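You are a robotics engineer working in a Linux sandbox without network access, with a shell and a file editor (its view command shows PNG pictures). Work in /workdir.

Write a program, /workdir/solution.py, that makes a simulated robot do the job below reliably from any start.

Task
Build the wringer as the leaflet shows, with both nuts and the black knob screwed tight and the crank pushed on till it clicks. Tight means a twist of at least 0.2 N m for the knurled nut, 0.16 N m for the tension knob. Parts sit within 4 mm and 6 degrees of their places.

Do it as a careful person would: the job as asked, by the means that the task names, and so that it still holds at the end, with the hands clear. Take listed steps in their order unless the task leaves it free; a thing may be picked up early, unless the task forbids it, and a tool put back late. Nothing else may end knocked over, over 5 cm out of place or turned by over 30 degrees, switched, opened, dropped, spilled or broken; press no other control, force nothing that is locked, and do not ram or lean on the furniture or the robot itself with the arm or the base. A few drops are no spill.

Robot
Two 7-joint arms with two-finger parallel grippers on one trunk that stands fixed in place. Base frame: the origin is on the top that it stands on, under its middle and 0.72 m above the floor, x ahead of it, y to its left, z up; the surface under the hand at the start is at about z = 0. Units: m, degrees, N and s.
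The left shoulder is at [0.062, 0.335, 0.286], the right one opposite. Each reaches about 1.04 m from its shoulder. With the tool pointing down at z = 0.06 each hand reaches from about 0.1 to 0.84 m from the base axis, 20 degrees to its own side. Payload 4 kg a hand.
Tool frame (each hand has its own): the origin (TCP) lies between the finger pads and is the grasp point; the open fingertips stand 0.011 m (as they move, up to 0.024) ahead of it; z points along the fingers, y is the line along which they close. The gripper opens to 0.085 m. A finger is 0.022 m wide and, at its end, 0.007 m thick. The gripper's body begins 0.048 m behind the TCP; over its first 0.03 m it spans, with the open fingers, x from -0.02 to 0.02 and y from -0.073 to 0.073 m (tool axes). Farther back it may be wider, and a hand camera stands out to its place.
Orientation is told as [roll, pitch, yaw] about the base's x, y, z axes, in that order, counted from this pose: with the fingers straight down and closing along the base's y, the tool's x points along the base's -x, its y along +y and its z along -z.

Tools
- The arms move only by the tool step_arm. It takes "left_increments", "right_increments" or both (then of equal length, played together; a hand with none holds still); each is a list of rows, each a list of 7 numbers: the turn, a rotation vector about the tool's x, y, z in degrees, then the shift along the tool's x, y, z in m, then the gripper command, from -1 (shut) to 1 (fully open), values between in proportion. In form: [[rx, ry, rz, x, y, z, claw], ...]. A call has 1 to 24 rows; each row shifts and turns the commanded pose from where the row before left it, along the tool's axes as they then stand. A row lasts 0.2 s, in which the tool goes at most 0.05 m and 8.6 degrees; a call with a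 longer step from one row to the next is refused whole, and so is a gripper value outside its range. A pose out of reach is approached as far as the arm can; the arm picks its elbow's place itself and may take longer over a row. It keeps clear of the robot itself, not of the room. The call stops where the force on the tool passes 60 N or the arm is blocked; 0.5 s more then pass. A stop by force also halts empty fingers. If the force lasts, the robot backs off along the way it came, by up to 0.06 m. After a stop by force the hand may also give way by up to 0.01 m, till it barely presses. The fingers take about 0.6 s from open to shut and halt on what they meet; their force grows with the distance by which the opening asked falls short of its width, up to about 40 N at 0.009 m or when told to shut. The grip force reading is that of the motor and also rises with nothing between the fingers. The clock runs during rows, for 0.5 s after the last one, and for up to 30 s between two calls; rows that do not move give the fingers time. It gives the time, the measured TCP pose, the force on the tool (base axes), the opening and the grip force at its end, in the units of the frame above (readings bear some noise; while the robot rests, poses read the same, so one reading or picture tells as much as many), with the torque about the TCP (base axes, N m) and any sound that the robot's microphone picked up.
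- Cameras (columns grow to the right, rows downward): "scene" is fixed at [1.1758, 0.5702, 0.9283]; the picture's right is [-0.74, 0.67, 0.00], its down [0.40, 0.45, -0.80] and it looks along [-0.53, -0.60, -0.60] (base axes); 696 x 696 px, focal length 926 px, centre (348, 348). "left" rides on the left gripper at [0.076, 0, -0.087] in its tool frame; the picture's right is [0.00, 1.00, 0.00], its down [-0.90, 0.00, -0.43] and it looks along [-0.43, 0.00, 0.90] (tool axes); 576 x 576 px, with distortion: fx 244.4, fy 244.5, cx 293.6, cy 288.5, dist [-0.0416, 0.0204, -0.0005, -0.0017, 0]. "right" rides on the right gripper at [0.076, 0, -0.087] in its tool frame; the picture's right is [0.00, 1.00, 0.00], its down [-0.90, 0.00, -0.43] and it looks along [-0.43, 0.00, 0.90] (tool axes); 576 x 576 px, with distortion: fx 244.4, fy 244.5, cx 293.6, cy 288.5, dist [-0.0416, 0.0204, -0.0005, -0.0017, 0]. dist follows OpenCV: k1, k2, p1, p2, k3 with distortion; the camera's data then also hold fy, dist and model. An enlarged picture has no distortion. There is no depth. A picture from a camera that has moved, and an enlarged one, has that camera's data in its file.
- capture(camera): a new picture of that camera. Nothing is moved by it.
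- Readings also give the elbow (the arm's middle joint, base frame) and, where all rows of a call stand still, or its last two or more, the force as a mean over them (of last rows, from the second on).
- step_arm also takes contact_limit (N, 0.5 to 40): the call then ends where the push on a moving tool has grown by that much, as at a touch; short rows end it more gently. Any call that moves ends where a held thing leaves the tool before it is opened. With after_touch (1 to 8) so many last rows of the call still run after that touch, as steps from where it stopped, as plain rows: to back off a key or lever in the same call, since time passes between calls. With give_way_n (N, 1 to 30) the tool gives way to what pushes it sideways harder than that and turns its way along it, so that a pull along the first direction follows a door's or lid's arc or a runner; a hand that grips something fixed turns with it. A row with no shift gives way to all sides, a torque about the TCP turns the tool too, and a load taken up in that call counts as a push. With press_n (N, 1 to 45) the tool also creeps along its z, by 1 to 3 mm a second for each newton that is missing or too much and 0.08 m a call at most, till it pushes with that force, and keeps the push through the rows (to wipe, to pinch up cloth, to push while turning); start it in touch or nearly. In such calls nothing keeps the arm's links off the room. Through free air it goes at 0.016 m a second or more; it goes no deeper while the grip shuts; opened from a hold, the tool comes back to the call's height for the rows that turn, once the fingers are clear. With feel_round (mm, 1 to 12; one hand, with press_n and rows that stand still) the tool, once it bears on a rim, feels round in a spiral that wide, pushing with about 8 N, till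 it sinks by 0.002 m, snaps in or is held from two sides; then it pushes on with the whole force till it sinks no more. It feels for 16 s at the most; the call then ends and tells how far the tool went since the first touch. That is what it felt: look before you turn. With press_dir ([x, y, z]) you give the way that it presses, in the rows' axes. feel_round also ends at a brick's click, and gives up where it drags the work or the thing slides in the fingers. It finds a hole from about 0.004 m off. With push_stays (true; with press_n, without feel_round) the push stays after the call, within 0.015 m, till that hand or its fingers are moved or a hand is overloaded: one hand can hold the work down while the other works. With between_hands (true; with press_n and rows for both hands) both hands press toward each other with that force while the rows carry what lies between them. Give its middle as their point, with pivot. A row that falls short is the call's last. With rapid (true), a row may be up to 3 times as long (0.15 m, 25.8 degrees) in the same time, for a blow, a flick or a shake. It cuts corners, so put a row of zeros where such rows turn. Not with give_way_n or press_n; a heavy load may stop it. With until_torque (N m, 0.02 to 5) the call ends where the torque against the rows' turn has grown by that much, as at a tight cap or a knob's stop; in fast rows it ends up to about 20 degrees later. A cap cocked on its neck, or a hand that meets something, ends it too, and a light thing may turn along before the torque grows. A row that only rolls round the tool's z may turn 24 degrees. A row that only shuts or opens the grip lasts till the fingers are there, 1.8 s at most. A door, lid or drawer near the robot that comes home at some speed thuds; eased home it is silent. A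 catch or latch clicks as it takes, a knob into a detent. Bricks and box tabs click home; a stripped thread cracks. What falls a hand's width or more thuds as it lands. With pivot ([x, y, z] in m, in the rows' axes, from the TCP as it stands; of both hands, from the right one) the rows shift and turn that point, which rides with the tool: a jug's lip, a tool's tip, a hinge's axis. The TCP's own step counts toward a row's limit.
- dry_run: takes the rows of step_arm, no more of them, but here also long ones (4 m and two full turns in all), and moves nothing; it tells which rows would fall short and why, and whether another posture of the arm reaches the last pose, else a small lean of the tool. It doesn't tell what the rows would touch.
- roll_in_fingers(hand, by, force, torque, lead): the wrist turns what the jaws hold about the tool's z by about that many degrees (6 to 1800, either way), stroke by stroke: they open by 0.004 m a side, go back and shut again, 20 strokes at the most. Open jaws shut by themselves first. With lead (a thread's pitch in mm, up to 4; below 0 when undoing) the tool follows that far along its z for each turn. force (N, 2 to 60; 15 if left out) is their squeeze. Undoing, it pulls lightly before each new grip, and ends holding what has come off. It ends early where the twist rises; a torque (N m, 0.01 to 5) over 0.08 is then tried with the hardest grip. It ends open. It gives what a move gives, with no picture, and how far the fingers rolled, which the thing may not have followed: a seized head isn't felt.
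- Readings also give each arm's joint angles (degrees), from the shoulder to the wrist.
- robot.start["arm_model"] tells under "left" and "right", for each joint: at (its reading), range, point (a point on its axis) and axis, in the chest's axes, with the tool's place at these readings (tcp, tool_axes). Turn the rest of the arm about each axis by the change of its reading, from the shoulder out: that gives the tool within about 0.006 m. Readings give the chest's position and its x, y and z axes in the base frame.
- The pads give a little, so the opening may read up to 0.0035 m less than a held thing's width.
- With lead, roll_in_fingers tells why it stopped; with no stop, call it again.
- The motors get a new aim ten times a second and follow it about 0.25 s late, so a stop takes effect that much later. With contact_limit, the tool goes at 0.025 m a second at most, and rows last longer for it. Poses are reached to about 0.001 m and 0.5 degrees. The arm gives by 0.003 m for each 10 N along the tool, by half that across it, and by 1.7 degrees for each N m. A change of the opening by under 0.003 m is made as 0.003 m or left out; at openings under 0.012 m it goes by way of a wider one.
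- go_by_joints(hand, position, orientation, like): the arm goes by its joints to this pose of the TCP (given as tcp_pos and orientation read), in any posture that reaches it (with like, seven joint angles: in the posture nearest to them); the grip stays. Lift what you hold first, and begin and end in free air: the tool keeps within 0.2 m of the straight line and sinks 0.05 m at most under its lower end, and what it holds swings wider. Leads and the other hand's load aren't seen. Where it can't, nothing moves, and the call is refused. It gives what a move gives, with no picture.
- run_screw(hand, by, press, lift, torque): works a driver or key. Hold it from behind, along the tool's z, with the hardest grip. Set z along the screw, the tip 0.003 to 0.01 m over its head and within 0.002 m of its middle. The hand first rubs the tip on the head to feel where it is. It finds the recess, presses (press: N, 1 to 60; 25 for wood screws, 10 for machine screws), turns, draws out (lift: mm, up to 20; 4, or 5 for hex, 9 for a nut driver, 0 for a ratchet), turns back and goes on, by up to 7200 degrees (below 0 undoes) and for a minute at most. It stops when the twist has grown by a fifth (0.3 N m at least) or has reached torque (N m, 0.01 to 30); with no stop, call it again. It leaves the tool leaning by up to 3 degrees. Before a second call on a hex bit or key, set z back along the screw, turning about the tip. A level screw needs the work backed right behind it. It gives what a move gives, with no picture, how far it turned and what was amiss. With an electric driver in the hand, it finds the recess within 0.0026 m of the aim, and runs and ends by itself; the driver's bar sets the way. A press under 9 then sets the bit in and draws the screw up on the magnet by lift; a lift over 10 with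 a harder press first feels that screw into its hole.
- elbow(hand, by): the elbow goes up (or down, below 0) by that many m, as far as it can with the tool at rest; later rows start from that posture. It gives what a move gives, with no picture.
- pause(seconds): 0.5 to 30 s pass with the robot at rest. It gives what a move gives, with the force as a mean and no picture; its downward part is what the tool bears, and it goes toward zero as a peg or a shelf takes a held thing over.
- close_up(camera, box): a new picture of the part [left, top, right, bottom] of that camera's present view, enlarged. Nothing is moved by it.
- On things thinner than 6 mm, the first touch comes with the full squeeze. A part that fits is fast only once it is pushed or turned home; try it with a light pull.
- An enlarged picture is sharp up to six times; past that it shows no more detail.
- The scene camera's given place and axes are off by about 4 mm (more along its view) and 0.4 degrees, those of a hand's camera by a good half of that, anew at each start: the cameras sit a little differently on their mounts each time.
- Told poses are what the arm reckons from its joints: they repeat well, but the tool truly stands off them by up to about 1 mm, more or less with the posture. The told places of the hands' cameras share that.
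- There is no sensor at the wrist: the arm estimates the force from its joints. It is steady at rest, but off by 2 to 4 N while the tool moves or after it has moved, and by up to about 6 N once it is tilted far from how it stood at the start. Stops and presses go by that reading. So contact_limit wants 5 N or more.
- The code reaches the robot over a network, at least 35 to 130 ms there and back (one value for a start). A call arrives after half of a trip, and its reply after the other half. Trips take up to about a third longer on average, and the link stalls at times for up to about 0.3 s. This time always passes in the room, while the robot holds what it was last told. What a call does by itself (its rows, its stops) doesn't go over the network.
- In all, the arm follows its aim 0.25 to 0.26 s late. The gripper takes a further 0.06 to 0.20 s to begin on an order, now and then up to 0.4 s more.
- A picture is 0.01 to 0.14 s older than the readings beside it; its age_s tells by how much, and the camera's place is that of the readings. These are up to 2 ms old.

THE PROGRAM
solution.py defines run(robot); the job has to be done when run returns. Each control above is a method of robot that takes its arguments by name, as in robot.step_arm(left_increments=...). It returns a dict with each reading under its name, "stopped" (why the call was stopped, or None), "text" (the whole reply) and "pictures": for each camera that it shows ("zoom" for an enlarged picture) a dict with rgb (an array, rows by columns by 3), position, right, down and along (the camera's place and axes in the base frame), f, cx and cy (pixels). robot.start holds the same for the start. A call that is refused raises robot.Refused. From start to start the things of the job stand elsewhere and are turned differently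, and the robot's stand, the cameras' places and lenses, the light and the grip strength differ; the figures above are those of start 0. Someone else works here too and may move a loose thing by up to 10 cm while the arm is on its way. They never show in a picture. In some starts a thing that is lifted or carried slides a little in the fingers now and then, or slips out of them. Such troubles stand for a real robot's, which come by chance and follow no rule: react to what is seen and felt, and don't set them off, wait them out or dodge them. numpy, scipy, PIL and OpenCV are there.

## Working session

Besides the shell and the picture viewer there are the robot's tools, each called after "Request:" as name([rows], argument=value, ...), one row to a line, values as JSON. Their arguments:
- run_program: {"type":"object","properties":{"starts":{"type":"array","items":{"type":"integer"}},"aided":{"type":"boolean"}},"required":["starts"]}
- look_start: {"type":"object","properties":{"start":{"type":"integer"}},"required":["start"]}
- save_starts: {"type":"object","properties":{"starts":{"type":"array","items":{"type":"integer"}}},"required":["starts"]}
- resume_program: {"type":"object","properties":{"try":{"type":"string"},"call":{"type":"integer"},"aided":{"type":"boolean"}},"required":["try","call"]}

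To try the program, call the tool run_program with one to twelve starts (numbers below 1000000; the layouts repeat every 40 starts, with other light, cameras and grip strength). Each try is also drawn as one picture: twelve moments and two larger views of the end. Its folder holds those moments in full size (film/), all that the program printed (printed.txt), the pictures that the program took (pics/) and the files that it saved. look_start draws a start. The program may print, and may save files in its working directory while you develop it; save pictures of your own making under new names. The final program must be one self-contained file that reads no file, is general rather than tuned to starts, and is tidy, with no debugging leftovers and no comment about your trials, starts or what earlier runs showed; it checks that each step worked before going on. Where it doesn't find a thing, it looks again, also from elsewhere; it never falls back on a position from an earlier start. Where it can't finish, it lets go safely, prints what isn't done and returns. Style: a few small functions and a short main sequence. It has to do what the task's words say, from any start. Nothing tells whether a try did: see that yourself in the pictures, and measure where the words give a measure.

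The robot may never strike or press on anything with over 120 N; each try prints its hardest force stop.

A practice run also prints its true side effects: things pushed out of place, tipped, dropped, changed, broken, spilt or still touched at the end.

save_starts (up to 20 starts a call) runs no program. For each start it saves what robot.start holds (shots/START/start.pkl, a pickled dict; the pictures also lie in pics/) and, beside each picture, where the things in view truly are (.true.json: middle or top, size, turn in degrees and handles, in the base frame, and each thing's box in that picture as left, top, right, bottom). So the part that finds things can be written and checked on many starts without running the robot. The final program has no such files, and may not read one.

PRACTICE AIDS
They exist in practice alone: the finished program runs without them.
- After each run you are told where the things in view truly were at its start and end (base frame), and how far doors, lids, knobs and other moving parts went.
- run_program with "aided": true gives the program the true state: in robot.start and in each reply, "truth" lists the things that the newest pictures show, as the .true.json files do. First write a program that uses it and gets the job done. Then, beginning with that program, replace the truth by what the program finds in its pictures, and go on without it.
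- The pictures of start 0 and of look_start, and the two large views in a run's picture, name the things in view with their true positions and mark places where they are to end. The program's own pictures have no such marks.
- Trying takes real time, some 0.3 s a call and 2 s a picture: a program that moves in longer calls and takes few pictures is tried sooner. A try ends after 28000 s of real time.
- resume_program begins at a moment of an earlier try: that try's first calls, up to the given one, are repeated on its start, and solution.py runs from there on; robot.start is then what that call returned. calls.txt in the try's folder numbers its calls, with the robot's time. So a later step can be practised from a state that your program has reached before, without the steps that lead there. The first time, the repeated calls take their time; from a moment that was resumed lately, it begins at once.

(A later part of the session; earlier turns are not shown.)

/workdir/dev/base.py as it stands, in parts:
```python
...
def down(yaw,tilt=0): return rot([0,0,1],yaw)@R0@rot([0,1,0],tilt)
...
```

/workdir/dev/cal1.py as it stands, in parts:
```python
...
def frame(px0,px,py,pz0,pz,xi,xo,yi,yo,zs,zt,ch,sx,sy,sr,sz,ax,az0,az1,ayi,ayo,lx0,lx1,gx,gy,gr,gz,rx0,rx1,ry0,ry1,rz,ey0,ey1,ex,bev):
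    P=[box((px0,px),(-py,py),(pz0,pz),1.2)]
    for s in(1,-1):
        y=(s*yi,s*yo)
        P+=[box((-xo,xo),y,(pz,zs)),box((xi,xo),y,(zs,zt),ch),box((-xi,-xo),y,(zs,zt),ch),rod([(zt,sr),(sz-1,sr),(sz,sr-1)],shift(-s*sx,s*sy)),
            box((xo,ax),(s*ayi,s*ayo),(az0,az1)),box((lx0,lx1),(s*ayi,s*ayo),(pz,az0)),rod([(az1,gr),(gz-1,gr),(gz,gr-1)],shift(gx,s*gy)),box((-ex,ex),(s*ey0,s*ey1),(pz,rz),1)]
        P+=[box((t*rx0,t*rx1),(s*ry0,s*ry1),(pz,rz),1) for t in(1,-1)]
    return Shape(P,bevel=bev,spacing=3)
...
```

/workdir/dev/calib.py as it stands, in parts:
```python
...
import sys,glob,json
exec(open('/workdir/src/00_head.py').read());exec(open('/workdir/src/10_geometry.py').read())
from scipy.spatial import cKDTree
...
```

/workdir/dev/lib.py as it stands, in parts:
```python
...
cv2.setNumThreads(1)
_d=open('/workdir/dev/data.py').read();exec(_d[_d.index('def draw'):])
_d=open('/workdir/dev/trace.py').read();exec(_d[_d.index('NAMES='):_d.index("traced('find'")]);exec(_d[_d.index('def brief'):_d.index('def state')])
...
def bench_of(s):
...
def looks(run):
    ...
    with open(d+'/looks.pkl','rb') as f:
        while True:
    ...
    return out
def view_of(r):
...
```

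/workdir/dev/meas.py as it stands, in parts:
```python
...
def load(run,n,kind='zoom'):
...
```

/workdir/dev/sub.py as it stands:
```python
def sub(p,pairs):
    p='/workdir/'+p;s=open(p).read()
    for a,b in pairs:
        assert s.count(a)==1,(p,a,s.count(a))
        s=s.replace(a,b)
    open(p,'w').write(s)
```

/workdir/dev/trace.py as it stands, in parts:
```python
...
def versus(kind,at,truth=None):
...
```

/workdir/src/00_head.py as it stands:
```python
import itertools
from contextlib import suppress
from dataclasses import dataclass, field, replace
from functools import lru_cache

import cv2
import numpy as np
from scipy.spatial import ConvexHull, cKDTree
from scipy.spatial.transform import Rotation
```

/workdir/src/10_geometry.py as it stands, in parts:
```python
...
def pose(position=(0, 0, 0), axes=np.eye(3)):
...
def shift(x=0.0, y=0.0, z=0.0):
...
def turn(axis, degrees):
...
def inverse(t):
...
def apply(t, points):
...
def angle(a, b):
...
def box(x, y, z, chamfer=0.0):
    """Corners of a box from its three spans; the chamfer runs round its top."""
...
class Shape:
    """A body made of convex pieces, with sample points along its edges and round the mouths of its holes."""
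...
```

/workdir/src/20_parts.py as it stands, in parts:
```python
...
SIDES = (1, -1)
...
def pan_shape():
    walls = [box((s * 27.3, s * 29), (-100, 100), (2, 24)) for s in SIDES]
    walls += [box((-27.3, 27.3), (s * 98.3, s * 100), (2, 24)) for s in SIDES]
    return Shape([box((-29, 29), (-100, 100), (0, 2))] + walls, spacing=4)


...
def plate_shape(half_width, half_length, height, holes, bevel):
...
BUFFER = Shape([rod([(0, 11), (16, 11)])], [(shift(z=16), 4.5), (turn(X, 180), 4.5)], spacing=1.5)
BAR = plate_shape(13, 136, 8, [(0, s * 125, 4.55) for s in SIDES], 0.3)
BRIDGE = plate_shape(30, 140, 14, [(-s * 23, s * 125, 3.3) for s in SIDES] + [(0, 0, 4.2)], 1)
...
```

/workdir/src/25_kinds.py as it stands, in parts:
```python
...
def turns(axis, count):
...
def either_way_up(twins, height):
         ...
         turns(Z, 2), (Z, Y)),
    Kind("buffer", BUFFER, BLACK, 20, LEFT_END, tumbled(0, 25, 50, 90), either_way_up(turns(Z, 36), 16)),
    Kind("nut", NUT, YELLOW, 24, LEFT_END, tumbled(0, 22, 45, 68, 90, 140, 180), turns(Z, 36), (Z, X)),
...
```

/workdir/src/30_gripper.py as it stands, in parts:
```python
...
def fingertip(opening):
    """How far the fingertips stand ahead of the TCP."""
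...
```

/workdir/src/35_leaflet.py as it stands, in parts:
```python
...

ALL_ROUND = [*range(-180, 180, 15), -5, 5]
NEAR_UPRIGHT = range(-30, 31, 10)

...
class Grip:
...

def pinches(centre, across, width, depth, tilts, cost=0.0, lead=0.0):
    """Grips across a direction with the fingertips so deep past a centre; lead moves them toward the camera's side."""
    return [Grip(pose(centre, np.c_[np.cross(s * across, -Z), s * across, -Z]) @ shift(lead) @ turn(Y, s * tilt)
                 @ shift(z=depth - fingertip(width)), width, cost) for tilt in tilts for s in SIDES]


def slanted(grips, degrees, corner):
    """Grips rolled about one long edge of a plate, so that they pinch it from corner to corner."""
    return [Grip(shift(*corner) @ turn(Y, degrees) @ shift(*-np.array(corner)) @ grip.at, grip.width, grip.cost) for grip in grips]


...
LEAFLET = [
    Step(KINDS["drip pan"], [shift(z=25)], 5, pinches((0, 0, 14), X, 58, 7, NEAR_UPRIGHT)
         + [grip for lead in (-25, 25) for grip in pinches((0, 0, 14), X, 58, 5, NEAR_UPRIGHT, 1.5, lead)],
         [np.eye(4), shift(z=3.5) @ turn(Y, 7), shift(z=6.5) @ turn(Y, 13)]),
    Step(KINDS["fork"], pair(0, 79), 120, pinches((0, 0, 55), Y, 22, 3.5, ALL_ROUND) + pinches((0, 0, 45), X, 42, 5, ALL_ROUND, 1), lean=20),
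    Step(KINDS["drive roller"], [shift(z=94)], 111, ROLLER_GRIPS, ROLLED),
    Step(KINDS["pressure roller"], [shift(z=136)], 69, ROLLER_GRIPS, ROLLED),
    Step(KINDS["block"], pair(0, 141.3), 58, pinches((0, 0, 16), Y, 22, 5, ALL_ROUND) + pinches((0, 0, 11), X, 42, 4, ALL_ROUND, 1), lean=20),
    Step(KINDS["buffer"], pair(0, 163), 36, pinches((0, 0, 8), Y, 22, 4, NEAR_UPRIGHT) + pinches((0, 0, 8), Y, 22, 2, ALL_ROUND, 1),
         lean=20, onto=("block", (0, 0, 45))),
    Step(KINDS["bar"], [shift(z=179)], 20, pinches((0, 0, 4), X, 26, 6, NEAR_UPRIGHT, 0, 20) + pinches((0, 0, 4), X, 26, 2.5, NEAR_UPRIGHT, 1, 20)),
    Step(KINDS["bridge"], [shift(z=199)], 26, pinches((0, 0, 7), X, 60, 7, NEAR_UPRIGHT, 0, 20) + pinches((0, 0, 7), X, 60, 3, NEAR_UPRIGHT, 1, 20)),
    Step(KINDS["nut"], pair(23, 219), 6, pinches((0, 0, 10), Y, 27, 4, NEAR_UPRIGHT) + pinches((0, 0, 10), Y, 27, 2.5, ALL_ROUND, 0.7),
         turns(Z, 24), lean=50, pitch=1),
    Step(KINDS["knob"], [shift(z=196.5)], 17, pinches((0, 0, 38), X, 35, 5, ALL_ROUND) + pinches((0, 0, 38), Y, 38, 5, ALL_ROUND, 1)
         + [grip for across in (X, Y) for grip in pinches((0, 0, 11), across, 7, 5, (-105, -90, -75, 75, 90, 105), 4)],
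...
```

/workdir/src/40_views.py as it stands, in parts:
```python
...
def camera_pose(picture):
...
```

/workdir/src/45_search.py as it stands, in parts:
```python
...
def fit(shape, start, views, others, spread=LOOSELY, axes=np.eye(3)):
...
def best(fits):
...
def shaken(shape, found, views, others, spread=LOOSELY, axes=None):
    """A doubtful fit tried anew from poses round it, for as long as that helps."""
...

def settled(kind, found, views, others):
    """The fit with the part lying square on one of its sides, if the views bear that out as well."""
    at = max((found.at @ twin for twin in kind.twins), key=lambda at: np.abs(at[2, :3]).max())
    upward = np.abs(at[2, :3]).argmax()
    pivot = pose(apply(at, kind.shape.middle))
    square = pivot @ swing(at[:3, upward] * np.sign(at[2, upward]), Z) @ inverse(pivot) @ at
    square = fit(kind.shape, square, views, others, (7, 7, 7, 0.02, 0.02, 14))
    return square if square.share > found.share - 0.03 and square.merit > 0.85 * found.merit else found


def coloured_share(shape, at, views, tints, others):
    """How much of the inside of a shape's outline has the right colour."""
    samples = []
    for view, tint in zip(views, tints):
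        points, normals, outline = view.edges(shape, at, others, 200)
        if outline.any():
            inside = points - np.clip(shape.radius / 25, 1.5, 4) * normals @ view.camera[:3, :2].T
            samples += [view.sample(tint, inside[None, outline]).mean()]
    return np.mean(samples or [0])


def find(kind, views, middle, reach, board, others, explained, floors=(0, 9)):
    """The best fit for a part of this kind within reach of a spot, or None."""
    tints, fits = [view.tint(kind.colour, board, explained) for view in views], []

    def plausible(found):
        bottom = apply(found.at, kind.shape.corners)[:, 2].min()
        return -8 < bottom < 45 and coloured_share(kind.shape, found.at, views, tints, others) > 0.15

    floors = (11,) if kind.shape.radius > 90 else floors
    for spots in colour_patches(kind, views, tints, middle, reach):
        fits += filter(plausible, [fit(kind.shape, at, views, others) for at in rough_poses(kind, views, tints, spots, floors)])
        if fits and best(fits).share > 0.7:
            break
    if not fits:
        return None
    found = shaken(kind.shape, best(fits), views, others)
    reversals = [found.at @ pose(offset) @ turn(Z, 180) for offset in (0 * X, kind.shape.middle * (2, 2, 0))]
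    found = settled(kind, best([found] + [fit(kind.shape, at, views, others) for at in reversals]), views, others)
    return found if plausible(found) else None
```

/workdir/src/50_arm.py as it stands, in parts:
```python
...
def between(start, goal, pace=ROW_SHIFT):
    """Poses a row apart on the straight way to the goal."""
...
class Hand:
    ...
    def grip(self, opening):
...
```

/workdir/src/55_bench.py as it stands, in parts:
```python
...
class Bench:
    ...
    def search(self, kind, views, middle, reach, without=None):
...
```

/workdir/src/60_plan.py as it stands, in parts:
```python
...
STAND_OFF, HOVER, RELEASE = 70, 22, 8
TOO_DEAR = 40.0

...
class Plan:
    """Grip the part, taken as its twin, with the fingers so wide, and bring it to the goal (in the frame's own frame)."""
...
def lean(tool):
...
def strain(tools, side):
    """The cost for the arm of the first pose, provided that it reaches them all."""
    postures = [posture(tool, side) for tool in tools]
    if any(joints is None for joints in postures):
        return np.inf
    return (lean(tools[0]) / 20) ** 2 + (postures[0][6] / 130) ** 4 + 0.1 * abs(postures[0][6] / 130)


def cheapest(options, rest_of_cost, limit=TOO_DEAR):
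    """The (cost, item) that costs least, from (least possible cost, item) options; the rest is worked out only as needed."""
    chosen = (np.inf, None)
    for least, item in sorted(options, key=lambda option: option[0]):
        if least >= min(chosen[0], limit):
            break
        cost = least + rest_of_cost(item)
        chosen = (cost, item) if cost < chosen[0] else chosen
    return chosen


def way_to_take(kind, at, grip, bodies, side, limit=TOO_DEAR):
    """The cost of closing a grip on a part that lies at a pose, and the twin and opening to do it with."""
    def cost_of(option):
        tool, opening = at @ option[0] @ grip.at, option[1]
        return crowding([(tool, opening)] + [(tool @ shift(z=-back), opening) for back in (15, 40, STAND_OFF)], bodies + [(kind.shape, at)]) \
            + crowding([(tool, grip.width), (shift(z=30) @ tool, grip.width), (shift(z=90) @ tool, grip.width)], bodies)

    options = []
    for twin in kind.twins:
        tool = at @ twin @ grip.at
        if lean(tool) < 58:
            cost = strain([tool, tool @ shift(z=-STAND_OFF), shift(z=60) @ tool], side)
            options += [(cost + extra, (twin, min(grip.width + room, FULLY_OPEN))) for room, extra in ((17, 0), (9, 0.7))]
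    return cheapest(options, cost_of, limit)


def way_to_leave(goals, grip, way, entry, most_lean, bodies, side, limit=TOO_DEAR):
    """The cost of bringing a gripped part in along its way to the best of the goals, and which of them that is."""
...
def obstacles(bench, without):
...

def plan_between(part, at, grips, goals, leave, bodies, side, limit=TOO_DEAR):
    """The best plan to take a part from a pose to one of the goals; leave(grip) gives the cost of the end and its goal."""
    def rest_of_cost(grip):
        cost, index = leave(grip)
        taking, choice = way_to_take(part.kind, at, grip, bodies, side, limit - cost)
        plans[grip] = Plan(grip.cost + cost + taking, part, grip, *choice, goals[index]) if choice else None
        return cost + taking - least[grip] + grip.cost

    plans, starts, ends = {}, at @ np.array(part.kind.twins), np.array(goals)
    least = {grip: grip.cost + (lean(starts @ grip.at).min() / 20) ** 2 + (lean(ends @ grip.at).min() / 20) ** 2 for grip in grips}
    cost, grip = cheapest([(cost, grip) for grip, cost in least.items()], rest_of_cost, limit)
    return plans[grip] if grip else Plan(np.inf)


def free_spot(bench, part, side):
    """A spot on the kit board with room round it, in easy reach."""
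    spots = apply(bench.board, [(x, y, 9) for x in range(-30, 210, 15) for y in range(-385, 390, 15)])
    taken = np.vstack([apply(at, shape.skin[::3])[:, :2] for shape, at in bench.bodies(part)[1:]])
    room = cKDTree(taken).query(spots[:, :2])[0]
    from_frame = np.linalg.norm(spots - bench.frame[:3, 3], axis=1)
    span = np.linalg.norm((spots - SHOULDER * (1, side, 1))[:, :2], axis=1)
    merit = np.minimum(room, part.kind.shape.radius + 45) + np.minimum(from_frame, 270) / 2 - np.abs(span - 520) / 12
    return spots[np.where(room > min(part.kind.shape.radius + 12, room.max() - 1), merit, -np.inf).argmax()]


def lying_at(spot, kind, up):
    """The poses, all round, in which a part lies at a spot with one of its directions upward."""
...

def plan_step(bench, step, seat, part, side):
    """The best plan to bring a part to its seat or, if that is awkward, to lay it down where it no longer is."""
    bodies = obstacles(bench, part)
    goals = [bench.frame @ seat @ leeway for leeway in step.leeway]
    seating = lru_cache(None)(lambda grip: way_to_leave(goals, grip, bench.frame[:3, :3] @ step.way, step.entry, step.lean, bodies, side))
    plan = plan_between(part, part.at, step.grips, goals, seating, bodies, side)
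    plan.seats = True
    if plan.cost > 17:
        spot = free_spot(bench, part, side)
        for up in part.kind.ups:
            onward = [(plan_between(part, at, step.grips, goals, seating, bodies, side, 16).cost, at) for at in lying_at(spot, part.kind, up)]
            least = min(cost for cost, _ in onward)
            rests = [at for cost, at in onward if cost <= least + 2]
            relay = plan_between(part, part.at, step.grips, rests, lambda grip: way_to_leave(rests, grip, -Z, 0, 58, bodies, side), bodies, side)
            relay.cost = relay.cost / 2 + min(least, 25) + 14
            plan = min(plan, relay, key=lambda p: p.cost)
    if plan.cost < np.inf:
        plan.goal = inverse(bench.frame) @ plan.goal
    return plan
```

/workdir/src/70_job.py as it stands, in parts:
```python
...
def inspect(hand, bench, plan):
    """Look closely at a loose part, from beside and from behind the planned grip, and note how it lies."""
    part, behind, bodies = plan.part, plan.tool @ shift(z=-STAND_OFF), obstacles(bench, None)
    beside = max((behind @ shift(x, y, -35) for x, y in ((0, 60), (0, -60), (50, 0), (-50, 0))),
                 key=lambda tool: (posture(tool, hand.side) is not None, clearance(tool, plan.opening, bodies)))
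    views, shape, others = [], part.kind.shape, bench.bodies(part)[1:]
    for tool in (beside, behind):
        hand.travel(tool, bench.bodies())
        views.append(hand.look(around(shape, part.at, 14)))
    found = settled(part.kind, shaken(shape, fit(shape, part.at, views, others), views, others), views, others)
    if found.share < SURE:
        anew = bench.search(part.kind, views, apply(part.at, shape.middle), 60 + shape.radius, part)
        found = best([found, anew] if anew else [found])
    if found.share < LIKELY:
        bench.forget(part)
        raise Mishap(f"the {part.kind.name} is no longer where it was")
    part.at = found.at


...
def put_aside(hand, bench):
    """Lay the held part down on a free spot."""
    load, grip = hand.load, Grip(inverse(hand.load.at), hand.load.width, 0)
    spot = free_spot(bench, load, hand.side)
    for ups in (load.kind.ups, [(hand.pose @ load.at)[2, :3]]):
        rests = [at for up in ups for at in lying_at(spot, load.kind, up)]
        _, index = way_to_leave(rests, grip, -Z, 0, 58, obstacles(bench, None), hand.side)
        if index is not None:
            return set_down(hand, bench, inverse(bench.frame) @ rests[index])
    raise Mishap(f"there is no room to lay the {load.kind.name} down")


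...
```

```bash
cd /workdir && for d in runs/017_* runs/019_*; do echo "$d: $(cat $d/printed.txt | tr '\n' '|' | cut -c1-420)"; done; grep -h -B3 -A1 'left the tool' runs/019_*/log.txt | cut -c1-210 | head -60
```

```text
runs/017_start2: the fingers did not close on the part; trying again|the buffer is no longer where it was; trying again|the right arm fell short; trying again|Stopped: the right arm fell short. Not done: knob, feed board, crank.|
runs/017_start7: the nut slipped out; trying again|
runs/017_start9: the drip pan slipped out; trying again|
runs/019_start0: Trying again: the nut slipped out.|Stopped: the nut did not come tight. Not done: nut, knob, feed board, crank.|
runs/019_start12: Trying again: there is no way to grip the buffer.|Trying again: there is no way to grip the buffer.|Trying again: there is no way to grip the buffer.|Trying again: there is no way to grip the buffer.|Trying again: there is no way to grip the buffer.|Trying again: there is no way to grip the buffer.|Trying again: there is no way to grip the buffer.|Trying again: there is no way to grip the buffer.|Trying again: there 
runs/019_start19: Stopped: the block could not be fitted. Not done: block, buffer, buffer, bar, bridge, nut, nut, knob, feed board, crank.|
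runs/019_start25: Trying again: the drip pan is not in its seat.|Trying again: there is no way to grip the buffer.|Trying again: there is no way to grip the buffer.|Trying again: there is no way to grip the buffer.|Trying again: there is no way to grip the buffer.|Trying again: there is no way to grip the buffer.|Trying again: there is no way to grip the buffer.|Trying again: there is no way to grip the buffer.|Trying again: there is 
runs/019_start29: Stopped: the block could not be fitted. Not done: block, buffer, buffer, bar, bridge, nut, nut, knob, feed board, crank.|
runs/019_start3: Trying again: the knob is no longer where it was.|Trying again: the fingers did not close on the part.|
runs/019_start30: Trying again: the fork slipped out.|Stopped: the fork could not be fitted. Not done: fork, drive roller, pressure roller, block, block, buffer, buffer, bar, bridge, nut, nut, knob, feed board, crank.|
runs/019_start34: Stopped: the block could not be fitted. Not done: block, buffer, buffer, bar, bridge, nut, nut, knob, feed board, crank.|
runs/019_start36: Trying again: the knob is no longer where it was.|
runs/019_start5: Trying again: the drip pan slipped out.|
   [376] 753.8 step_ r [1] p[540.3 116.7  34.4] o[0.0, -0.1, -92.0] F[1.3, -0.5, -0.4] w25.9 j[ 37  64 -16  53  16  65  37]   
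   [377] 755.0 step_ r [3] p[540.3 116.5  59.9] o[0.0, 0.0, -92.0] F[0.6, -0.8, -0.8] w25.9 j[ 37  62 -16  52  16  68  37]   
  take (0.0s) held-vs-plan [-0.2 -0.   0. ] [-0.   0.1 -0.2]
   [378] 756.3 step_ r [24] p[538.5  98.9  91.1] o[0.1, 0.1, -93.0] F[0.7, 0.5, -0.3] w0.0 j[ 35  58 -17  55  15  69  37] STOP stopped in row 4 (right hand): the held thing left the tool; the commanded pose is 
  deliver MISHAP: the nut slipped out
--
   [95] 142.3 step_ r [1] p[464.6  -7.5  85.5] o[-0.7, -4.7, 144.2] F[-0.3, 0.0, 1.5] w22.0 j[ 29  43 -11  88   4  50 -75]   
   [96] 143.5 step_ r [3] p[464.4  -6.8 110.9] o[-0.7, -4.7, 144.2] F[0.0, -0.4, -2.3] w22.0 j[ 29  41 -11  87   3  54 -75]   
  take (0.0s) held-vs-plan [-0.4 -0.5 -0.1] [-0.3 -0.1  0.4]
   [97] 145.6 step_ r [20] p[430.6 -90.6 330.2] o[-0.2, -4.5, 164.2] F[-1.9, 0.9, -2.5] w0.0 j[ 20  21 -16  77   2  85 -51] STOP stopped in row 8 (right hand): the held thing left the tool; the commanded pose i
  deliver MISHAP: the fork slipped out
--
   [52] 75.8 step_ r [1] p[434.7 105.5  32.8] o[2.9, -0.1, -179.9] F[1.4, -3.5, 1.5] w58.9 j[ 39  56 -21  74  23  57 -66]   
   [53] 77.1 step_ r [3] p[434.6 104.9  58.3] o[2.9, -0.1, -179.9] F[2.7, -2.6, -2.2] w58.9 j[ 39  54 -22  73  22  60 -65]   
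  take (0.0s) held-vs-plan [-0.4 -0.   0.2] [-0.   0.1  0. ]
   [54] 78.5 step_ r [24] p[433.5  97.9 150.2] o[2.8, 0.2, -178.5] F[1.6, -1.3, -1.8] w0.0 j[ 38  47 -25  70  21  70 -62] STOP stopped in row 4 (right hand): the held thing left the tool; the commanded pose is 
  deliver MISHAP: the drip pan slipped out
```

```bash
cd /workdir && cp -r src src_bak4 && cat > /tmp/e1.py <<'EOF'
import sys; sys.path.insert(0,'/workdir/dev')
from sub import sub
sub('src/00_head.py',[("from scipy.spatial import ConvexHull","from scipy.sparse.csgraph import dijkstra\nfrom scipy.spatial import ConvexHull")])
s=open('/workdir/src/60_plan.py').read()
a=s.index('def plan_between'); b=s.index('def free_spot'); c=s.index('def plan_step')
s=s[:a]+s[b:c]+'''def cheapest_path(costs, weigh):
    """The nodes on the way from the first node to the last; costs holds hopes, which weigh(a, b) corrects as needed."""
    weighed = set()
    while True:
        totals, before = dijkstra(costs, indices=0, return_predecessors=True)
        path = [len(costs) - 1]
        while path[0] > 0:
            path.insert(0, before[path[0]])
        if path[0] < 0:
            return np.inf, []
        fresh = [edge for edge in zip(path, path[1:]) if edge not in weighed]
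        if not fresh:
            return totals[-1], path
        weighed.add(fresh[0])
        costs[fresh[0]] = weigh(*fresh[0])


def plan_step(bench, step, seat, part, side):
    """The first move of the easiest series that brings a part to its seat, if need be by laying it down in between."""
    kind, bodies, spot = part.kind, obstacles(bench, part), free_spot(bench, part, side)
    places = [part.at] + [at for up in kind.ups for at in lying_at(spot, kind, up)]
    nodes, choices = [*places, *step.grips, None], {}
    ends = {index: ([at], -Z, 0, MOST_LEAN, RELAY) for index, at in enumerate(places) if index}
    ends[len(nodes) - 1] = ([bench.frame @ seat @ leeway for leeway in step.leeway], bench.frame[:3, :3] @ step.way, step.entry, step.lean, 0)

    def hope(poses, most_lean):
        leans = lean(np.array(poses)[:, None] @ np.array([grip.at for grip in step.grips])).min(0)
        return np.where(leans < most_lean, (leans / 20) ** 2 + 0.5, np.inf)

    def weigh(a, b):
        if a < len(places):
            cost, choices[a, b] = way_to_take(kind, nodes[a], nodes[b], bodies, side)
            return cost + nodes[b].cost
        goals, way, entry, most_lean, extra = ends[b]
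        cost, choices[a, b] = way_to_leave(goals, nodes[a], way, entry, most_lean, bodies, side)
        return cost + extra

    costs, grips = np.full((len(nodes), len(nodes)), np.inf), slice(len(places), -1)
    for index, at in enumerate(places):
        costs[index, grips] = hope(at @ np.array(kind.twins), MOST_LEAN) + [grip.cost for grip in step.grips]
    for index, (goals, _, _, most_lean, extra) in ends.items():
        costs[grips, index] = hope(goals, most_lean) + extra
    cost, path = cheapest_path(costs, weigh)
    if not path:
        return Plan(cost)
    goal = ends[path[2]][0][choices[path[1], path[2]]]
    return Plan(cost, part, nodes[path[1]], *choices[0, path[1]], inverse(bench.frame) @ goal, len(path) == 3)
'''
s=s.replace("TOO_DEAR = 40.0","MOST_LEAN, RELAY, TOO_DEAR = 58, 10, 40").replace("if lean(tool) < 58:","if lean(tool) < MOST_LEAN:")
s=s.replace("def cheapest(options, rest_of_cost, limit=TOO_DEAR):","def cheapest(options, rest_of_cost):").replace("min(chosen[0], limit)","min(chosen[0], TOO_DEAR)")
s=s.replace("bodies, side, limit=TOO_DEAR):","bodies, side):").replace("cost_of, limit)","cost_of)")
s=s.replace("return (lean(tools[0]) / 20) ** 2 + (postures","return 0.1 + (lean(tools[0]) / 20) ** 2 + (postures")
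open('/workdir/src/60_plan.py','w').write(s)
sub('src/70_job.py',[("-Z, 0, 58, obst","-Z, 0, MOST_LEAN, obst")])
sub('src/35_leaflet.py',[
('''def pinches(centre, across, width, depth, tilts, cost=0.0, lead=0.0):''','''def pinches(centre, across, width, depth, tilts, cost=0.0, lead=0.0, aside=0.0):'''),
('''shift(z=depth - fingertip(width)), width, cost) for tilt in tilts for s in SIDES]
''','''shift(aside, 0, depth - fingertip(width)), width, cost) for tilt in tilts for s in SIDES]


def all_round(centre, across, width, depth, cost=0.0):
    """Grips from every side; the diagonal ones, which can turn a part over, also set off so as to clear the table."""
    diagonal = [pinches(centre, across, width, depth, (-135, -45, 45, 135), cost + 1.5, aside=aside) for aside in (-7, 7)]
    return sum(diagonal, pinches(centre, across, width, depth, [*range(-180, 180, 15), -5, 5], cost))
'''),
("ALL_ROUND = [*range(-180, 180, 15), -5, 5]\n",""),
("pinches((0, 0, 55), Y, 22, 3.5, ALL_ROUND) + pinches((0, 0, 45), X, 42, 5, ALL_ROUND, 1)","all_round((0, 0, 55), Y, 22, 3.5) + all_round((0, 0, 45), X, 42, 5, 1)"),
("pinches((0, 0, 16), Y, 22, 5, ALL_ROUND) + pinches((0, 0, 11), X, 42, 4, ALL_ROUND, 1)","all_round((0, 0, 16), Y, 22, 5) + all_round((0, 0, 11), X, 42, 4, 1)"),
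("pinches((0, 0, 8), Y, 22, 4, NEAR_UPRIGHT) + pinches((0, 0, 8), Y, 22, 2, ALL_ROUND, 1),\n         lean=20,","pinches((0, 0, 8), Y, 22, 4, NEAR_UPRIGHT) + all_round((0, 0, 8), Y, 22, 2, 1)\n         + rim_pinches(8, 16, 1), lean=20,"),
("pinches((0, 0, 10), Y, 27, 2.5, ALL_ROUND, 0.7),\n         turns","all_round((0, 0, 10), Y, 27, 2.5, 0.7)\n         + rim_pinches(7.5, 15, 1), turns"),
("pinches((0, 0, 38), X, 35, 5, ALL_ROUND) + pinches((0, 0, 38), Y, 38, 5, ALL_ROUND, 1)","all_round((0, 0, 38), X, 35, 5) + all_round((0, 0, 38), Y, 38, 5, 1)"),
('''def slanted(''','''def rim_pinches(middle, width, depth):
    """Grips on the two faces of a round part that lies on its rim."""
    return [Grip(shift(z=middle) @ turn(Y, 90) @ grip.at, width, 2) for grip in pinches((0, 0, 0), X, width, depth, (0,))]


def slanted('''),
])
sub('src/25_kinds.py',[("either_way_up(turns(Z, 36), 16)),","either_way_up(turns(Z, 36), 16), (Z, X)),")])
EOF
python3 /tmp/e1.py && cat > dev/t_hard.py <<'EOF'
exec(open('/workdir/dev/lib.py').read())
STEPS=[(st,se) for st in LEAFLET for se in st.seats]
def follow(b,n,label):
    step,seat=STEPS[n];out=label+':'
    for k in range(5):
        t=time.time();p=min((plan_step(b,step,seat,q,-1) for q in b.loose if q.kind is step.kind),key=lambda p:p.cost);t=time.time()-t
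        if p.cost==np.inf:out+=f' **{step.kind.name} NONE [{t:.0f}s]';break
        out+=f" {'' if p.seats else 'RELAY-'}{step.kind.name[:5]} {p.cost:.1f}(w{p.grip.width} c{p.grip.cost} {lean(p.tool):.0f}/{lean(b.frame@p.goal@p.grip.at):.0f})[{t:.0f}s]"
        if p.seats:break
        p.part.at=b.frame@p.goal
    print(out,flush=True)
def one(a):
    run,n=a.split(':');n=int(n)
    follow(bench_of(pickle.load(open(f'/workdir/runs/{run}/state{n}.pkl','rb'))['bench']),n,a)
if __name__=='__main__':
    import multiprocessing as mp
    mp.Pool(2).map(one,sys.argv[1:],1)
EOF
ls runs/019_start{12,25,29,34,30}/state* | tr '\n' ' '; python3 dev/t_hard.py 019_start19:6 019_start29:6 019_start34:6 019_start12:8 019_start25:8
```

```text
runs/019_start12/state0.pkl runs/019_start12/state1.pkl runs/019_start12/state2.pkl runs/019_start12/state3.pkl runs/019_start12/state4.pkl runs/019_start12/state5.pkl runs/019_start12/state6.pkl runs/019_start12/state7.pkl runs/019_start12/state8.pkl runs/019_start25/state0.pkl runs/019_start25/state1.pkl runs/019_start25/state2.pkl runs/019_start25/state3.pkl runs/019_start25/state4.pkl runs/019_start25/state5.pkl runs/019_start25/state6.pkl runs/019_start25/state7.pkl runs/019_start25/state8.pkl runs/019_start29/state0.pkl runs/019_start29/state1.pkl runs/019_start29/state2.pkl runs/019_start29/state3.pkl runs/019_start29/state4.pkl runs/019_start29/state5.pkl runs/019_start29/state6.pkl runs/019_start30/state0.pkl runs/019_start30/state1.pkl runs/019_start30/state2.pkl runs/019_start34/state0.pkl runs/019_start34/state1.pkl runs/019_start34/state2.pkl runs/019_start34/state3.pkl runs/019_start34/state4.pkl runs/019_start34/state5.pkl runs/019_start34/state6.pkl 019_start19:6: RELAY-block 35.9(w42 c1 0/0)[1s] RELAY-block 24.5(w42 c1 45/45)[0s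] block 0.5(w22 c0.0 5/5)[0s]
019_start29:6: RELAY-block 36.2(w42 c1 0/0)[1s] RELAY-block 24.8(w42 c1 45/45)[0s] block 0.5(w22 c0.0 5/5)[0s]
019_start34:6: RELAY-block 35.8(w42 c1 0/0)[1s] RELAY-block 24.5(w42 c1 45/45)[0s] block 0.5(w22 c0.0 5/5)[0s]
019_start12:8: RELAY-buffe 36.8(w22 c1 0/0)[4s] RELAY-buffe 25.4(w22 c1 45/45)[1s] buffe 0.2(w22 c0.0 0/0)[0s]
019_start25:8: RELAY-buffe 36.8(w22 c1 0/0)[5s] RELAY-buffe 25.4(w22 c1 45/45)[1s] buffe 0.2(w22 c0.0 0/0)[0s]
```

```bash
cd /workdir && cat > /tmp/e2.py <<'EOF'
import sys; sys.path.insert(0,'/workdir/dev')
from sub import sub
sub('src/45_search.py',[
('''def settled(kind''','''def turned_round(shape, found, views, others):
    """The best of a fit and those with the part turned end for end or, if it is small, upside down."""
    turnings = [(0 * X, Z), (shape.middle, Z)]
    if shape.radius < 50:
        turnings += itertools.product((shape.middle, shape.pieces[0].mean(0)), (X, Y))
    return best([found] + [fit(shape, found.at @ pose(centre) @ turn(axis, 180) @ pose(-centre), views, others) for centre, axis in turnings])


def settled(kind'''),
('''def coloured_share(''','''def polished(kind, found, views, others):
    return settled(kind, turned_round(kind.shape, shaken(kind.shape, found, views, others), views, others), views, others)


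def coloured_share('''),
('''    found = shaken(kind.shape, best(fits), views, others)
    reversals = [found.at @ pose(offset) @ turn(Z, 180) for offset in (0 * X, kind.shape.middle * (2, 2, 0))]
    found = settled(kind, best([found] + [fit(kind.shape, at, views, others) for at in reversals]), views, others)
''','''    found = polished(kind, best(fits), views, others)
''')])
sub('src/70_job.py',[("settled(part.kind, shaken(shape, fit(shape, part.at, views, others), views, others), views, others)","polished(part.kind, fit(shape, part.at, views, others), views, others)")])
sub('src/20_parts.py',[
('''    walls = [box((s * 27.3, s * 29), (-100, 100), (2, 24)) for s in SIDES]
    walls += [box((-27.3, 27.3), (s * 98.3, s * 100), (2, 24)) for s in SIDES]
    return Shape([box((-29, 29), (-100, 100), (0, 2))] + walls, spacing=4)''',
'''    walls = [box((s * 26.1, s * 28.7), (-99.85, 99.85), (2, 24)) for s in SIDES]
    walls += [box((-26.1, 26.1), (s * 97.35, s * 99.85), (2, 24)) for s in SIDES]
    return Shape([box((-28.7, 28.7), (-99.85, 99.85), (0, 2))] + walls, bevel=0.3, spacing=4)'''),
("plate_shape(13, 136, 8, [(0, s * 125, 4.55) for s in SIDES], 0.3)","plate_shape(12.85, 136.6, 8, [(0, s * 125, 4.85) for s in SIDES], 0.45)"),
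])
EOF
python3 /tmp/e2.py; cat > dev/t_inspect.py <<'EOF'
exec(open('/workdir/dev/lib.py').read())
# re-run inspect fits offline: t_inspect.py 'glob' kind...
def one(d):
    run=os.path.basename(d);L=looks(run);ns=[n for n in L if L[n]['tag']=='inspect'];out=[];seen=0
    txt=open(d+'/log.txt').read()
    for n in ns[::2]:
        if n+1 not in L or L[n+1]['tag']!='inspect':continue
        r=L[n+1];b=bench_of(r['state']);vs=None
        cam=camera_pose(r['tiles'][-1])@inverse(r['mount'])
        part=min(b.loose,key=lambda p:np.linalg.norm(apply(p.at,p.kind.shape.middle)-apply(cam,(0,0,70))))
        if part.kind.name not in sys.argv[2:]:continue
        seen+=1
        if seen>5:break
        vs=[view_of(L[n]),view_of(r)];sh=part.kind.shape;others=b.bodies(part)[1:]
        f=shaken(sh,fit(sh,part.at,vs,others),vs,others)
        alts=[fit(sh,f.at@pose(c)@turn(a,180)@pose(-c),vs,others) for c,a in itertools.product((sh.middle,sh.pieces[0].mean(0)),(X,Y))]
        g=best(alts);bot=lambda f:apply(f.at,sh.corners)[:,2].min()
        p=polished(part.kind,f,vs,others)
        out.append(f"{run} #{n} {part.kind.name} {f.share:.2f}/{f.merit:.2f} bot {bot(f):.1f} | flip {g.share:.2f}/{g.merit:.2f} bot {bot(g):.1f} tilt {angle(g.at[:3,2],Z):.0f} | {p.share:.2f} {versus(part.kind,p.at,r['truth'])}")
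    print('\n'.join(out),flush=True)
import multiprocessing as mp
mp.Pool(2).map(one,sorted(glob.glob('/workdir/runs/'+sys.argv[1])),1)
EOF
python3 dev/t_inspect.py '01[79]_*' nut knob
```

```text
019_start0 #57 nut 0.88/3.42 bot -0.4 | flip 0.58/1.63 bot 3.7 tilt 172 | 0.88 err[ 0.2  1.1 -0.9] tilt 8.2/12
019_start0 #62 nut 0.83/3.22 bot -0.6 | flip 0.60/1.67 bot -1.0 tilt 91 | 0.85 err[-0.7  1.  -0.1] tilt 90.0/90
019_start0 #66 nut 0.79/2.88 bot -5.0 | flip 0.80/3.12 bot -0.2 tilt 179 | 0.79 err[-0.1  0.6 -0.5] tilt 180.0/180


019_start3 #57 nut 0.84/3.18 bot 8.2 | flip 0.57/1.56 bot 12.6 tilt 177 | 0.82 err[-0.4  0.4 -1.9] tilt 0.0/0
019_start3 #62 nut 0.87/3.49 bot 0.3 | flip 0.61/1.73 bot -0.3 tilt 88 | 0.85 err[0.3 0.4 1.4] tilt 90.0/90
019_start3 #65 nut 0.79/2.97 bot 6.9 | flip 0.56/1.38 bot 6.6 tilt 91 | 0.80 err[ 0.5 -0.3 -1.9] tilt 90.0/90
019_start3 #70 knob 0.00/-2.70 bot 1.7 | flip 0.00/-2.76 bot -1.3 tilt 62 | 0.00 err[-60.2  40.3  -0.5] tilt 118.0/90
019_start3 #74 knob 0.52/1.44 bot 9.1 | flip 0.31/-0.34 bot 9.2 tilt 90 | 0.52 err[0.6 1.1 0.2] tilt 90.5/90
019_start36 #58 nut 0.89/3.51 bot 11.1 | flip 0.61/1.79 bot 15.5 tilt 180 | 0.89 err[0.7 1.8 2. ] tilt 0.0/0
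019_start36 #63 nut 0.86/3.18 bot 0.3 | flip 0.62/1.76 bot 1.4 tilt 174 | 0.84 err[-0.4  0.5 -0.5] tilt 0.0/0
019_start36 #68 knob 0.07/-2.23 bot 4.3 | flip 0.09/-1.95 bot 11.4 tilt 71 | 0.09 err[-0.6 14.9 -2.1] tilt 70.8/90
019_start36 #72 knob 0.71/2.80 bot 8.6 | flip 0.54/1.54 bot 8.7 tilt 91 | 0.71 err[ 0.   1.1 -0. ] tilt 91.2/90
019_start36 #76 knob 0.94/4.01 bot 8.3 | flip 0.64/2.29 bot 8.9 tilt 111 | 0.94 err[-1.4  1.7  0.1] tilt 68.3/68
019_start5 #58 nut 0.87/3.36 bot 8.3 | flip 0.57/1.56 bot 12.5 tilt 176 | 0.85 err[ 0.2 -0.4 -0.8] tilt 0.0/0
019_start5 #65 nut 0.83/3.12 bot -0.8 | flip 0.59/1.55 bot 0.7 tilt 171 | 0.83 err[ 0.3 -0.8 -0.6] tilt 5.4/0
019_start5 #70 knob 0.68/2.65 bot 6.8 | flip 0.44/0.61 bot 6.7 tilt 90 | 0.68 err[-0.3  0.   0. ] tilt 90.9/90
019_start5 #73 knob 0.64/2.32 bot 8.0 | flip 0.44/0.74 bot 8.6 tilt 90 | 0.64 err[-0.2 -0.4 -0.2] tilt 91.8/90multiprocessing.pool.RemoteTraceback: 
"""
Traceback (most recent call last):
  File "/workdir/dev/t_inspect.py", line 14, in one
    vs=[view_of(L[n]),view_of(r)];sh=part.kind.shape;others=b.bodies(part)[1:]
        ~~~~~~~^^^^^^
  File "<string>", line 20, in view_of
  File "/workdir/src/40_views.py", line 18, in __init__
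    self.camera, self.tool = camera_pose(tiles[-1]) @ correction, camera_pose(tiles[-1]) @ inverse(mount)
                                         ~~~~~^^^^
IndexError: list index out of range
"""

The above exception was the direct cause of the following exception:

Traceback (most recent call last):
  File "/workdir/dev/t_inspect.py", line 22, in <module>
    mp.Pool(2).map(one,sorted(glob.glob('/workdir/runs/'+sys.argv[1])),1)
    ~~~~~~~~~~~~~~^^^^^^^^^^^^^^^^^^^^^^^^^^^^^^^^^^^^^^^^^^^^^^^^^^^^^^^
IndexError: list index out of range
```

```bash
cd /workdir && cat > dev/shorts.py <<'EOF'
import glob,sys,re,collections
D=collections.defaultdict(list)
for d in sorted(sum((glob.glob('/workdir/runs/'+a) for a in sys.argv[1:]),[])):
    k=None;cur=[]
    for l in open(d+'/log.txt'):
        if l.startswith('== STEP'):k=' '.join(l.split(' call')[0].split()[3:])
        m=re.search(r'SHORT (\S+)',l)
        if m:cur.append(m[1])
        if re.match(r'  deliver',l) and cur:
            D[k].append('/'.join(cur));cur=[]
for k,v in D.items():print(k,' '.join(v))
EOF
python3 dev/shorts.py '017_*' '019_*'; grep -v '^   look' runs/019_start5/log.txt | sed -n '/== STEP 7/,/== STEP 8/p' | cut -c1-230
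```

```text
drip pan -1.2 3.8/1.4 -3.7 -2.9 -3.5 -1.8 -1.8 -1.2 -2.7 -2.5 -2.9
fork -0.2 -0.1 0.2 0.1 -0.6 0.5 0.1 0.2 -1.0 0.7 0.1 0.4 0.1 -0.1 0.2 -0.1 -0.3 0.0 0.1 -0.1 -0.2 -0.1 -0.2 2.3 0.2 0.2 -0.7 -0.2 -0.4 -0.8
drive roller 0.7 0.9 0.8 1.0 0.6 3.5/3.9 0.9 1.3 1.3
pressure roller -0.4 0.1 1.8 -0.3 -0.4 2.8 0.4 3.0 1.1
block 0.3 -0.4 0.5 -0.4 0.5 -0.2 -0.4 0.7 -0.0 -0.2 -0.2 -0.3 -0.1 -0.0 -0.6 0.6 -0.3 -0.1 0.9 0.3 -0.3 -0.2 -0.2 -0.3 -0.3 -0.2 -0.2 -0.3 -0.1 -0.3 -0.2 -0.3 -0.4 1.3 1.1 0.5 -0.5 -0.2 -0.2 -0.5 -0.1 -0.3 -0.2 -0.2 -0.1 -0.6 -0.2 -0.2 2.4 0.2 1.9 0.1
buffer -0.7 -1.3 -1.9 -0.5 -0.8 19.4/20.0/-3.6 -1.4 -4.9 -1.2 -1.7 -5.6
bar -6.3 0.1 -0.6 -1.0
bridge 1.1 0.8 0.2 0.6
nut -1.2 -4.0 -1.4 -0.4 -0.1 -0.1 0.8 -1.9 1.3
knob -0.7 -0.6 -1.3 -1.3 -1.2
feed board 1.0 1.0 1.0
crank 0.4 -0.6 -4.0
== STEP 7 buffer call 247 wall 808 cpu 40
  choose (1.0s) buffer cost 0.5 seats True w 22 open 39 lean 0/0 part [476.9 -17.4   7.6] [ -0.   -0.  -16.4] goal [   0. -125.  163.] [0. 0. 0.]
   [248] 410.3 step_ r [12] p[509.4 -67.5 139.3] o[-0.3, -0.2, -146.6] F[2.7, -0.5, 0.5] w53.6 j[-133  -41 -146   84  -25   62   25]   
   [250] 412.9 step_ r [9] p[476.7 -16.8 106.7] o[0.1, -0.1, -146.2] F[2.8, -1.6, -0.2] w54.0 j[-127  -44 -148   86  -25   57   19]   
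    shaken 0.95->0.95/44
  inspect (0.2s) [477.2 -17.4   9.4] [  0.  -0. 151.] err[ 0.2 -0.4  0.4] tilt 0.0/0
  choose (0.0s) buffer cost 0.0 seats True w 22 open 39 lean 0/0 part [477.2 -17.4   9.4] [  0.  -0. 151.] goal [   0. -125.  163.] [0. 0. 0.]
   [252] 414.6 step_ r [1] p[477.2 -17.6 107.7] o[0.0, 0.2, -139.1] F[3.7, -1.4, -0.7] w38.8 j[-128  -43 -150   87  -24   57   26]   
   [253] 417.5 step_ r {'right_increments': 6, 'contact_limit': 8} p[477.  -17.4  49.2] o[0.0, 0.1, -139.2] F[2.9, -1.8, 2.2] w38.8 j[-130  -48 -152   89  -27   49   28]   
   [254] 419.0 step_ r {'right_increments': 4, 'contact_limit': 8} p[477.2 -17.6  37.9] o[-0.1, -0.2, -138.7] F[3.7, -0.5, 1.2] w38.8 j[-130  -49 -153   89  -28   49   29]   
   [255] 420.2 step_ r [1] p[477.3 -17.5  38.4] o[-0.2, -0.2, -138.7] F[3.7, -0.7, 1.7] w17.9 j[-130  -49 -153   89  -28   49   29]   
   [256] 421.5 step_ r [3] p[477.8 -17.1  63.5] o[-0.1, -0.1, -138.7] F[0.1, -3.6, -2.5] w17.9 j[-129  -47 -151   88  -27   52   28]   
  take (0.0s) held-vs-plan [-0.  -0.1  0.7] [-0.2  0.2  0.3]
   [257] 427.1 step_ r [24] p[ 398.9 -405.2  283.6] o[-0.1, -0.4, -179.6] F[0.9, -1.0, 0.6] w17.9 j[-150  -13 -125  102  -11   72   29]   
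   [258] 428.1 step_ r [2] p[ 398.5 -405.4  249.4] o[-0.1, -0.4, -179.6] F[1.9, 0.7, 1.0] w17.9 j[-151  -15 -124  106  -14   66   32]   
    shaken 0.61->0.61/15
  track_frame (0.0s) 0.72/17 [ 399.4 -280.4    0.4] [-0.  -0.   0.1]
  tip_offset (0.0s) 0.84/23 [0.9 0.3 0. ]
  sight (0.2s) held change (tool axes) [-1.3 -0.4  1.9] [-0.4  0.2 -0. ] seated [ 401.9 -405.7  194.3] [-179.4    0.3    0.4] err[-0.9  0.  -1.5] tilt 0.5/0
   [260] 429.7 step_ r {'right_increments': 2, 'contact_limit': 8} p[ 402.3 -405.3  236.6] o[-0.6, -0.1, -179.6] F[1.0, -0.3, 1.5] w17.9 j[-153  -17 -125  107  -16   64   34]   
   [261] 432.6 step_ r {'right_increments': 16, 'contact_limit': 8} p[ 402.2 -405.4  214.9] o[-0.8, -0.5, 180.0] F[1.1, -0.9, 2.6] w17.9 j[-155  -19 -126  110  -18   61   36] STOP stopped in row 10 (right hand): the force on the t
   [262] 437.0 step_ r {'right_increments': 4, 'press_n': 12, 'feel_round': 3} p[ 400.4 -407.   192.6] o[-0.7, -0.2, 179.9] F[2.6, 0.0, 2.6] w21.7 j[-156  -21 -126  112  -21   57   39] STOP stopped in row 4 (right hand): it sank a
  slide_in (0.0s) SHORT -1.7 off [-1.5 -1.3 -1.7]
   [263] 438.0 step_ r [1] p[ 400.2 -407.   191.3] o[-0.7, -0.2, 179.9] F[2.2, -0.4, 1.0] w30.8 j[-156  -21 -126  113  -21   57   39]   
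   [264] 440.2 step_ r {'right_increments': 5, 'contact_limit': 15} p[ 401.  -407.8  232. ] o[-0.7, -0.1, 179.9] F[1.4, -0.1, -0.8] w30.8 j[-152  -18 -123  108  -17   64   36]   
   [265] 441.1 step_ r [1] p[ 400.7 -407.5  268.3] o[-0.7, -0.1, 179.9] F[1.0, -2.3, -0.8] w30.8 j[-150  -14 -122  104  -14   69   32]   
  deliver (0.2s) 
  seen_near (0.0s) buffer 0.89/18 OFF 1.3 vs seat [ 0.4 -1.1  0.5] [-0.1  0.8 -0.7] err[ 0.1 -0.5 -0.1] tilt 0.8/0
  is_seated (0.0s) 
== STEP 8 buffer call 266 wall 865 cpu 41
```

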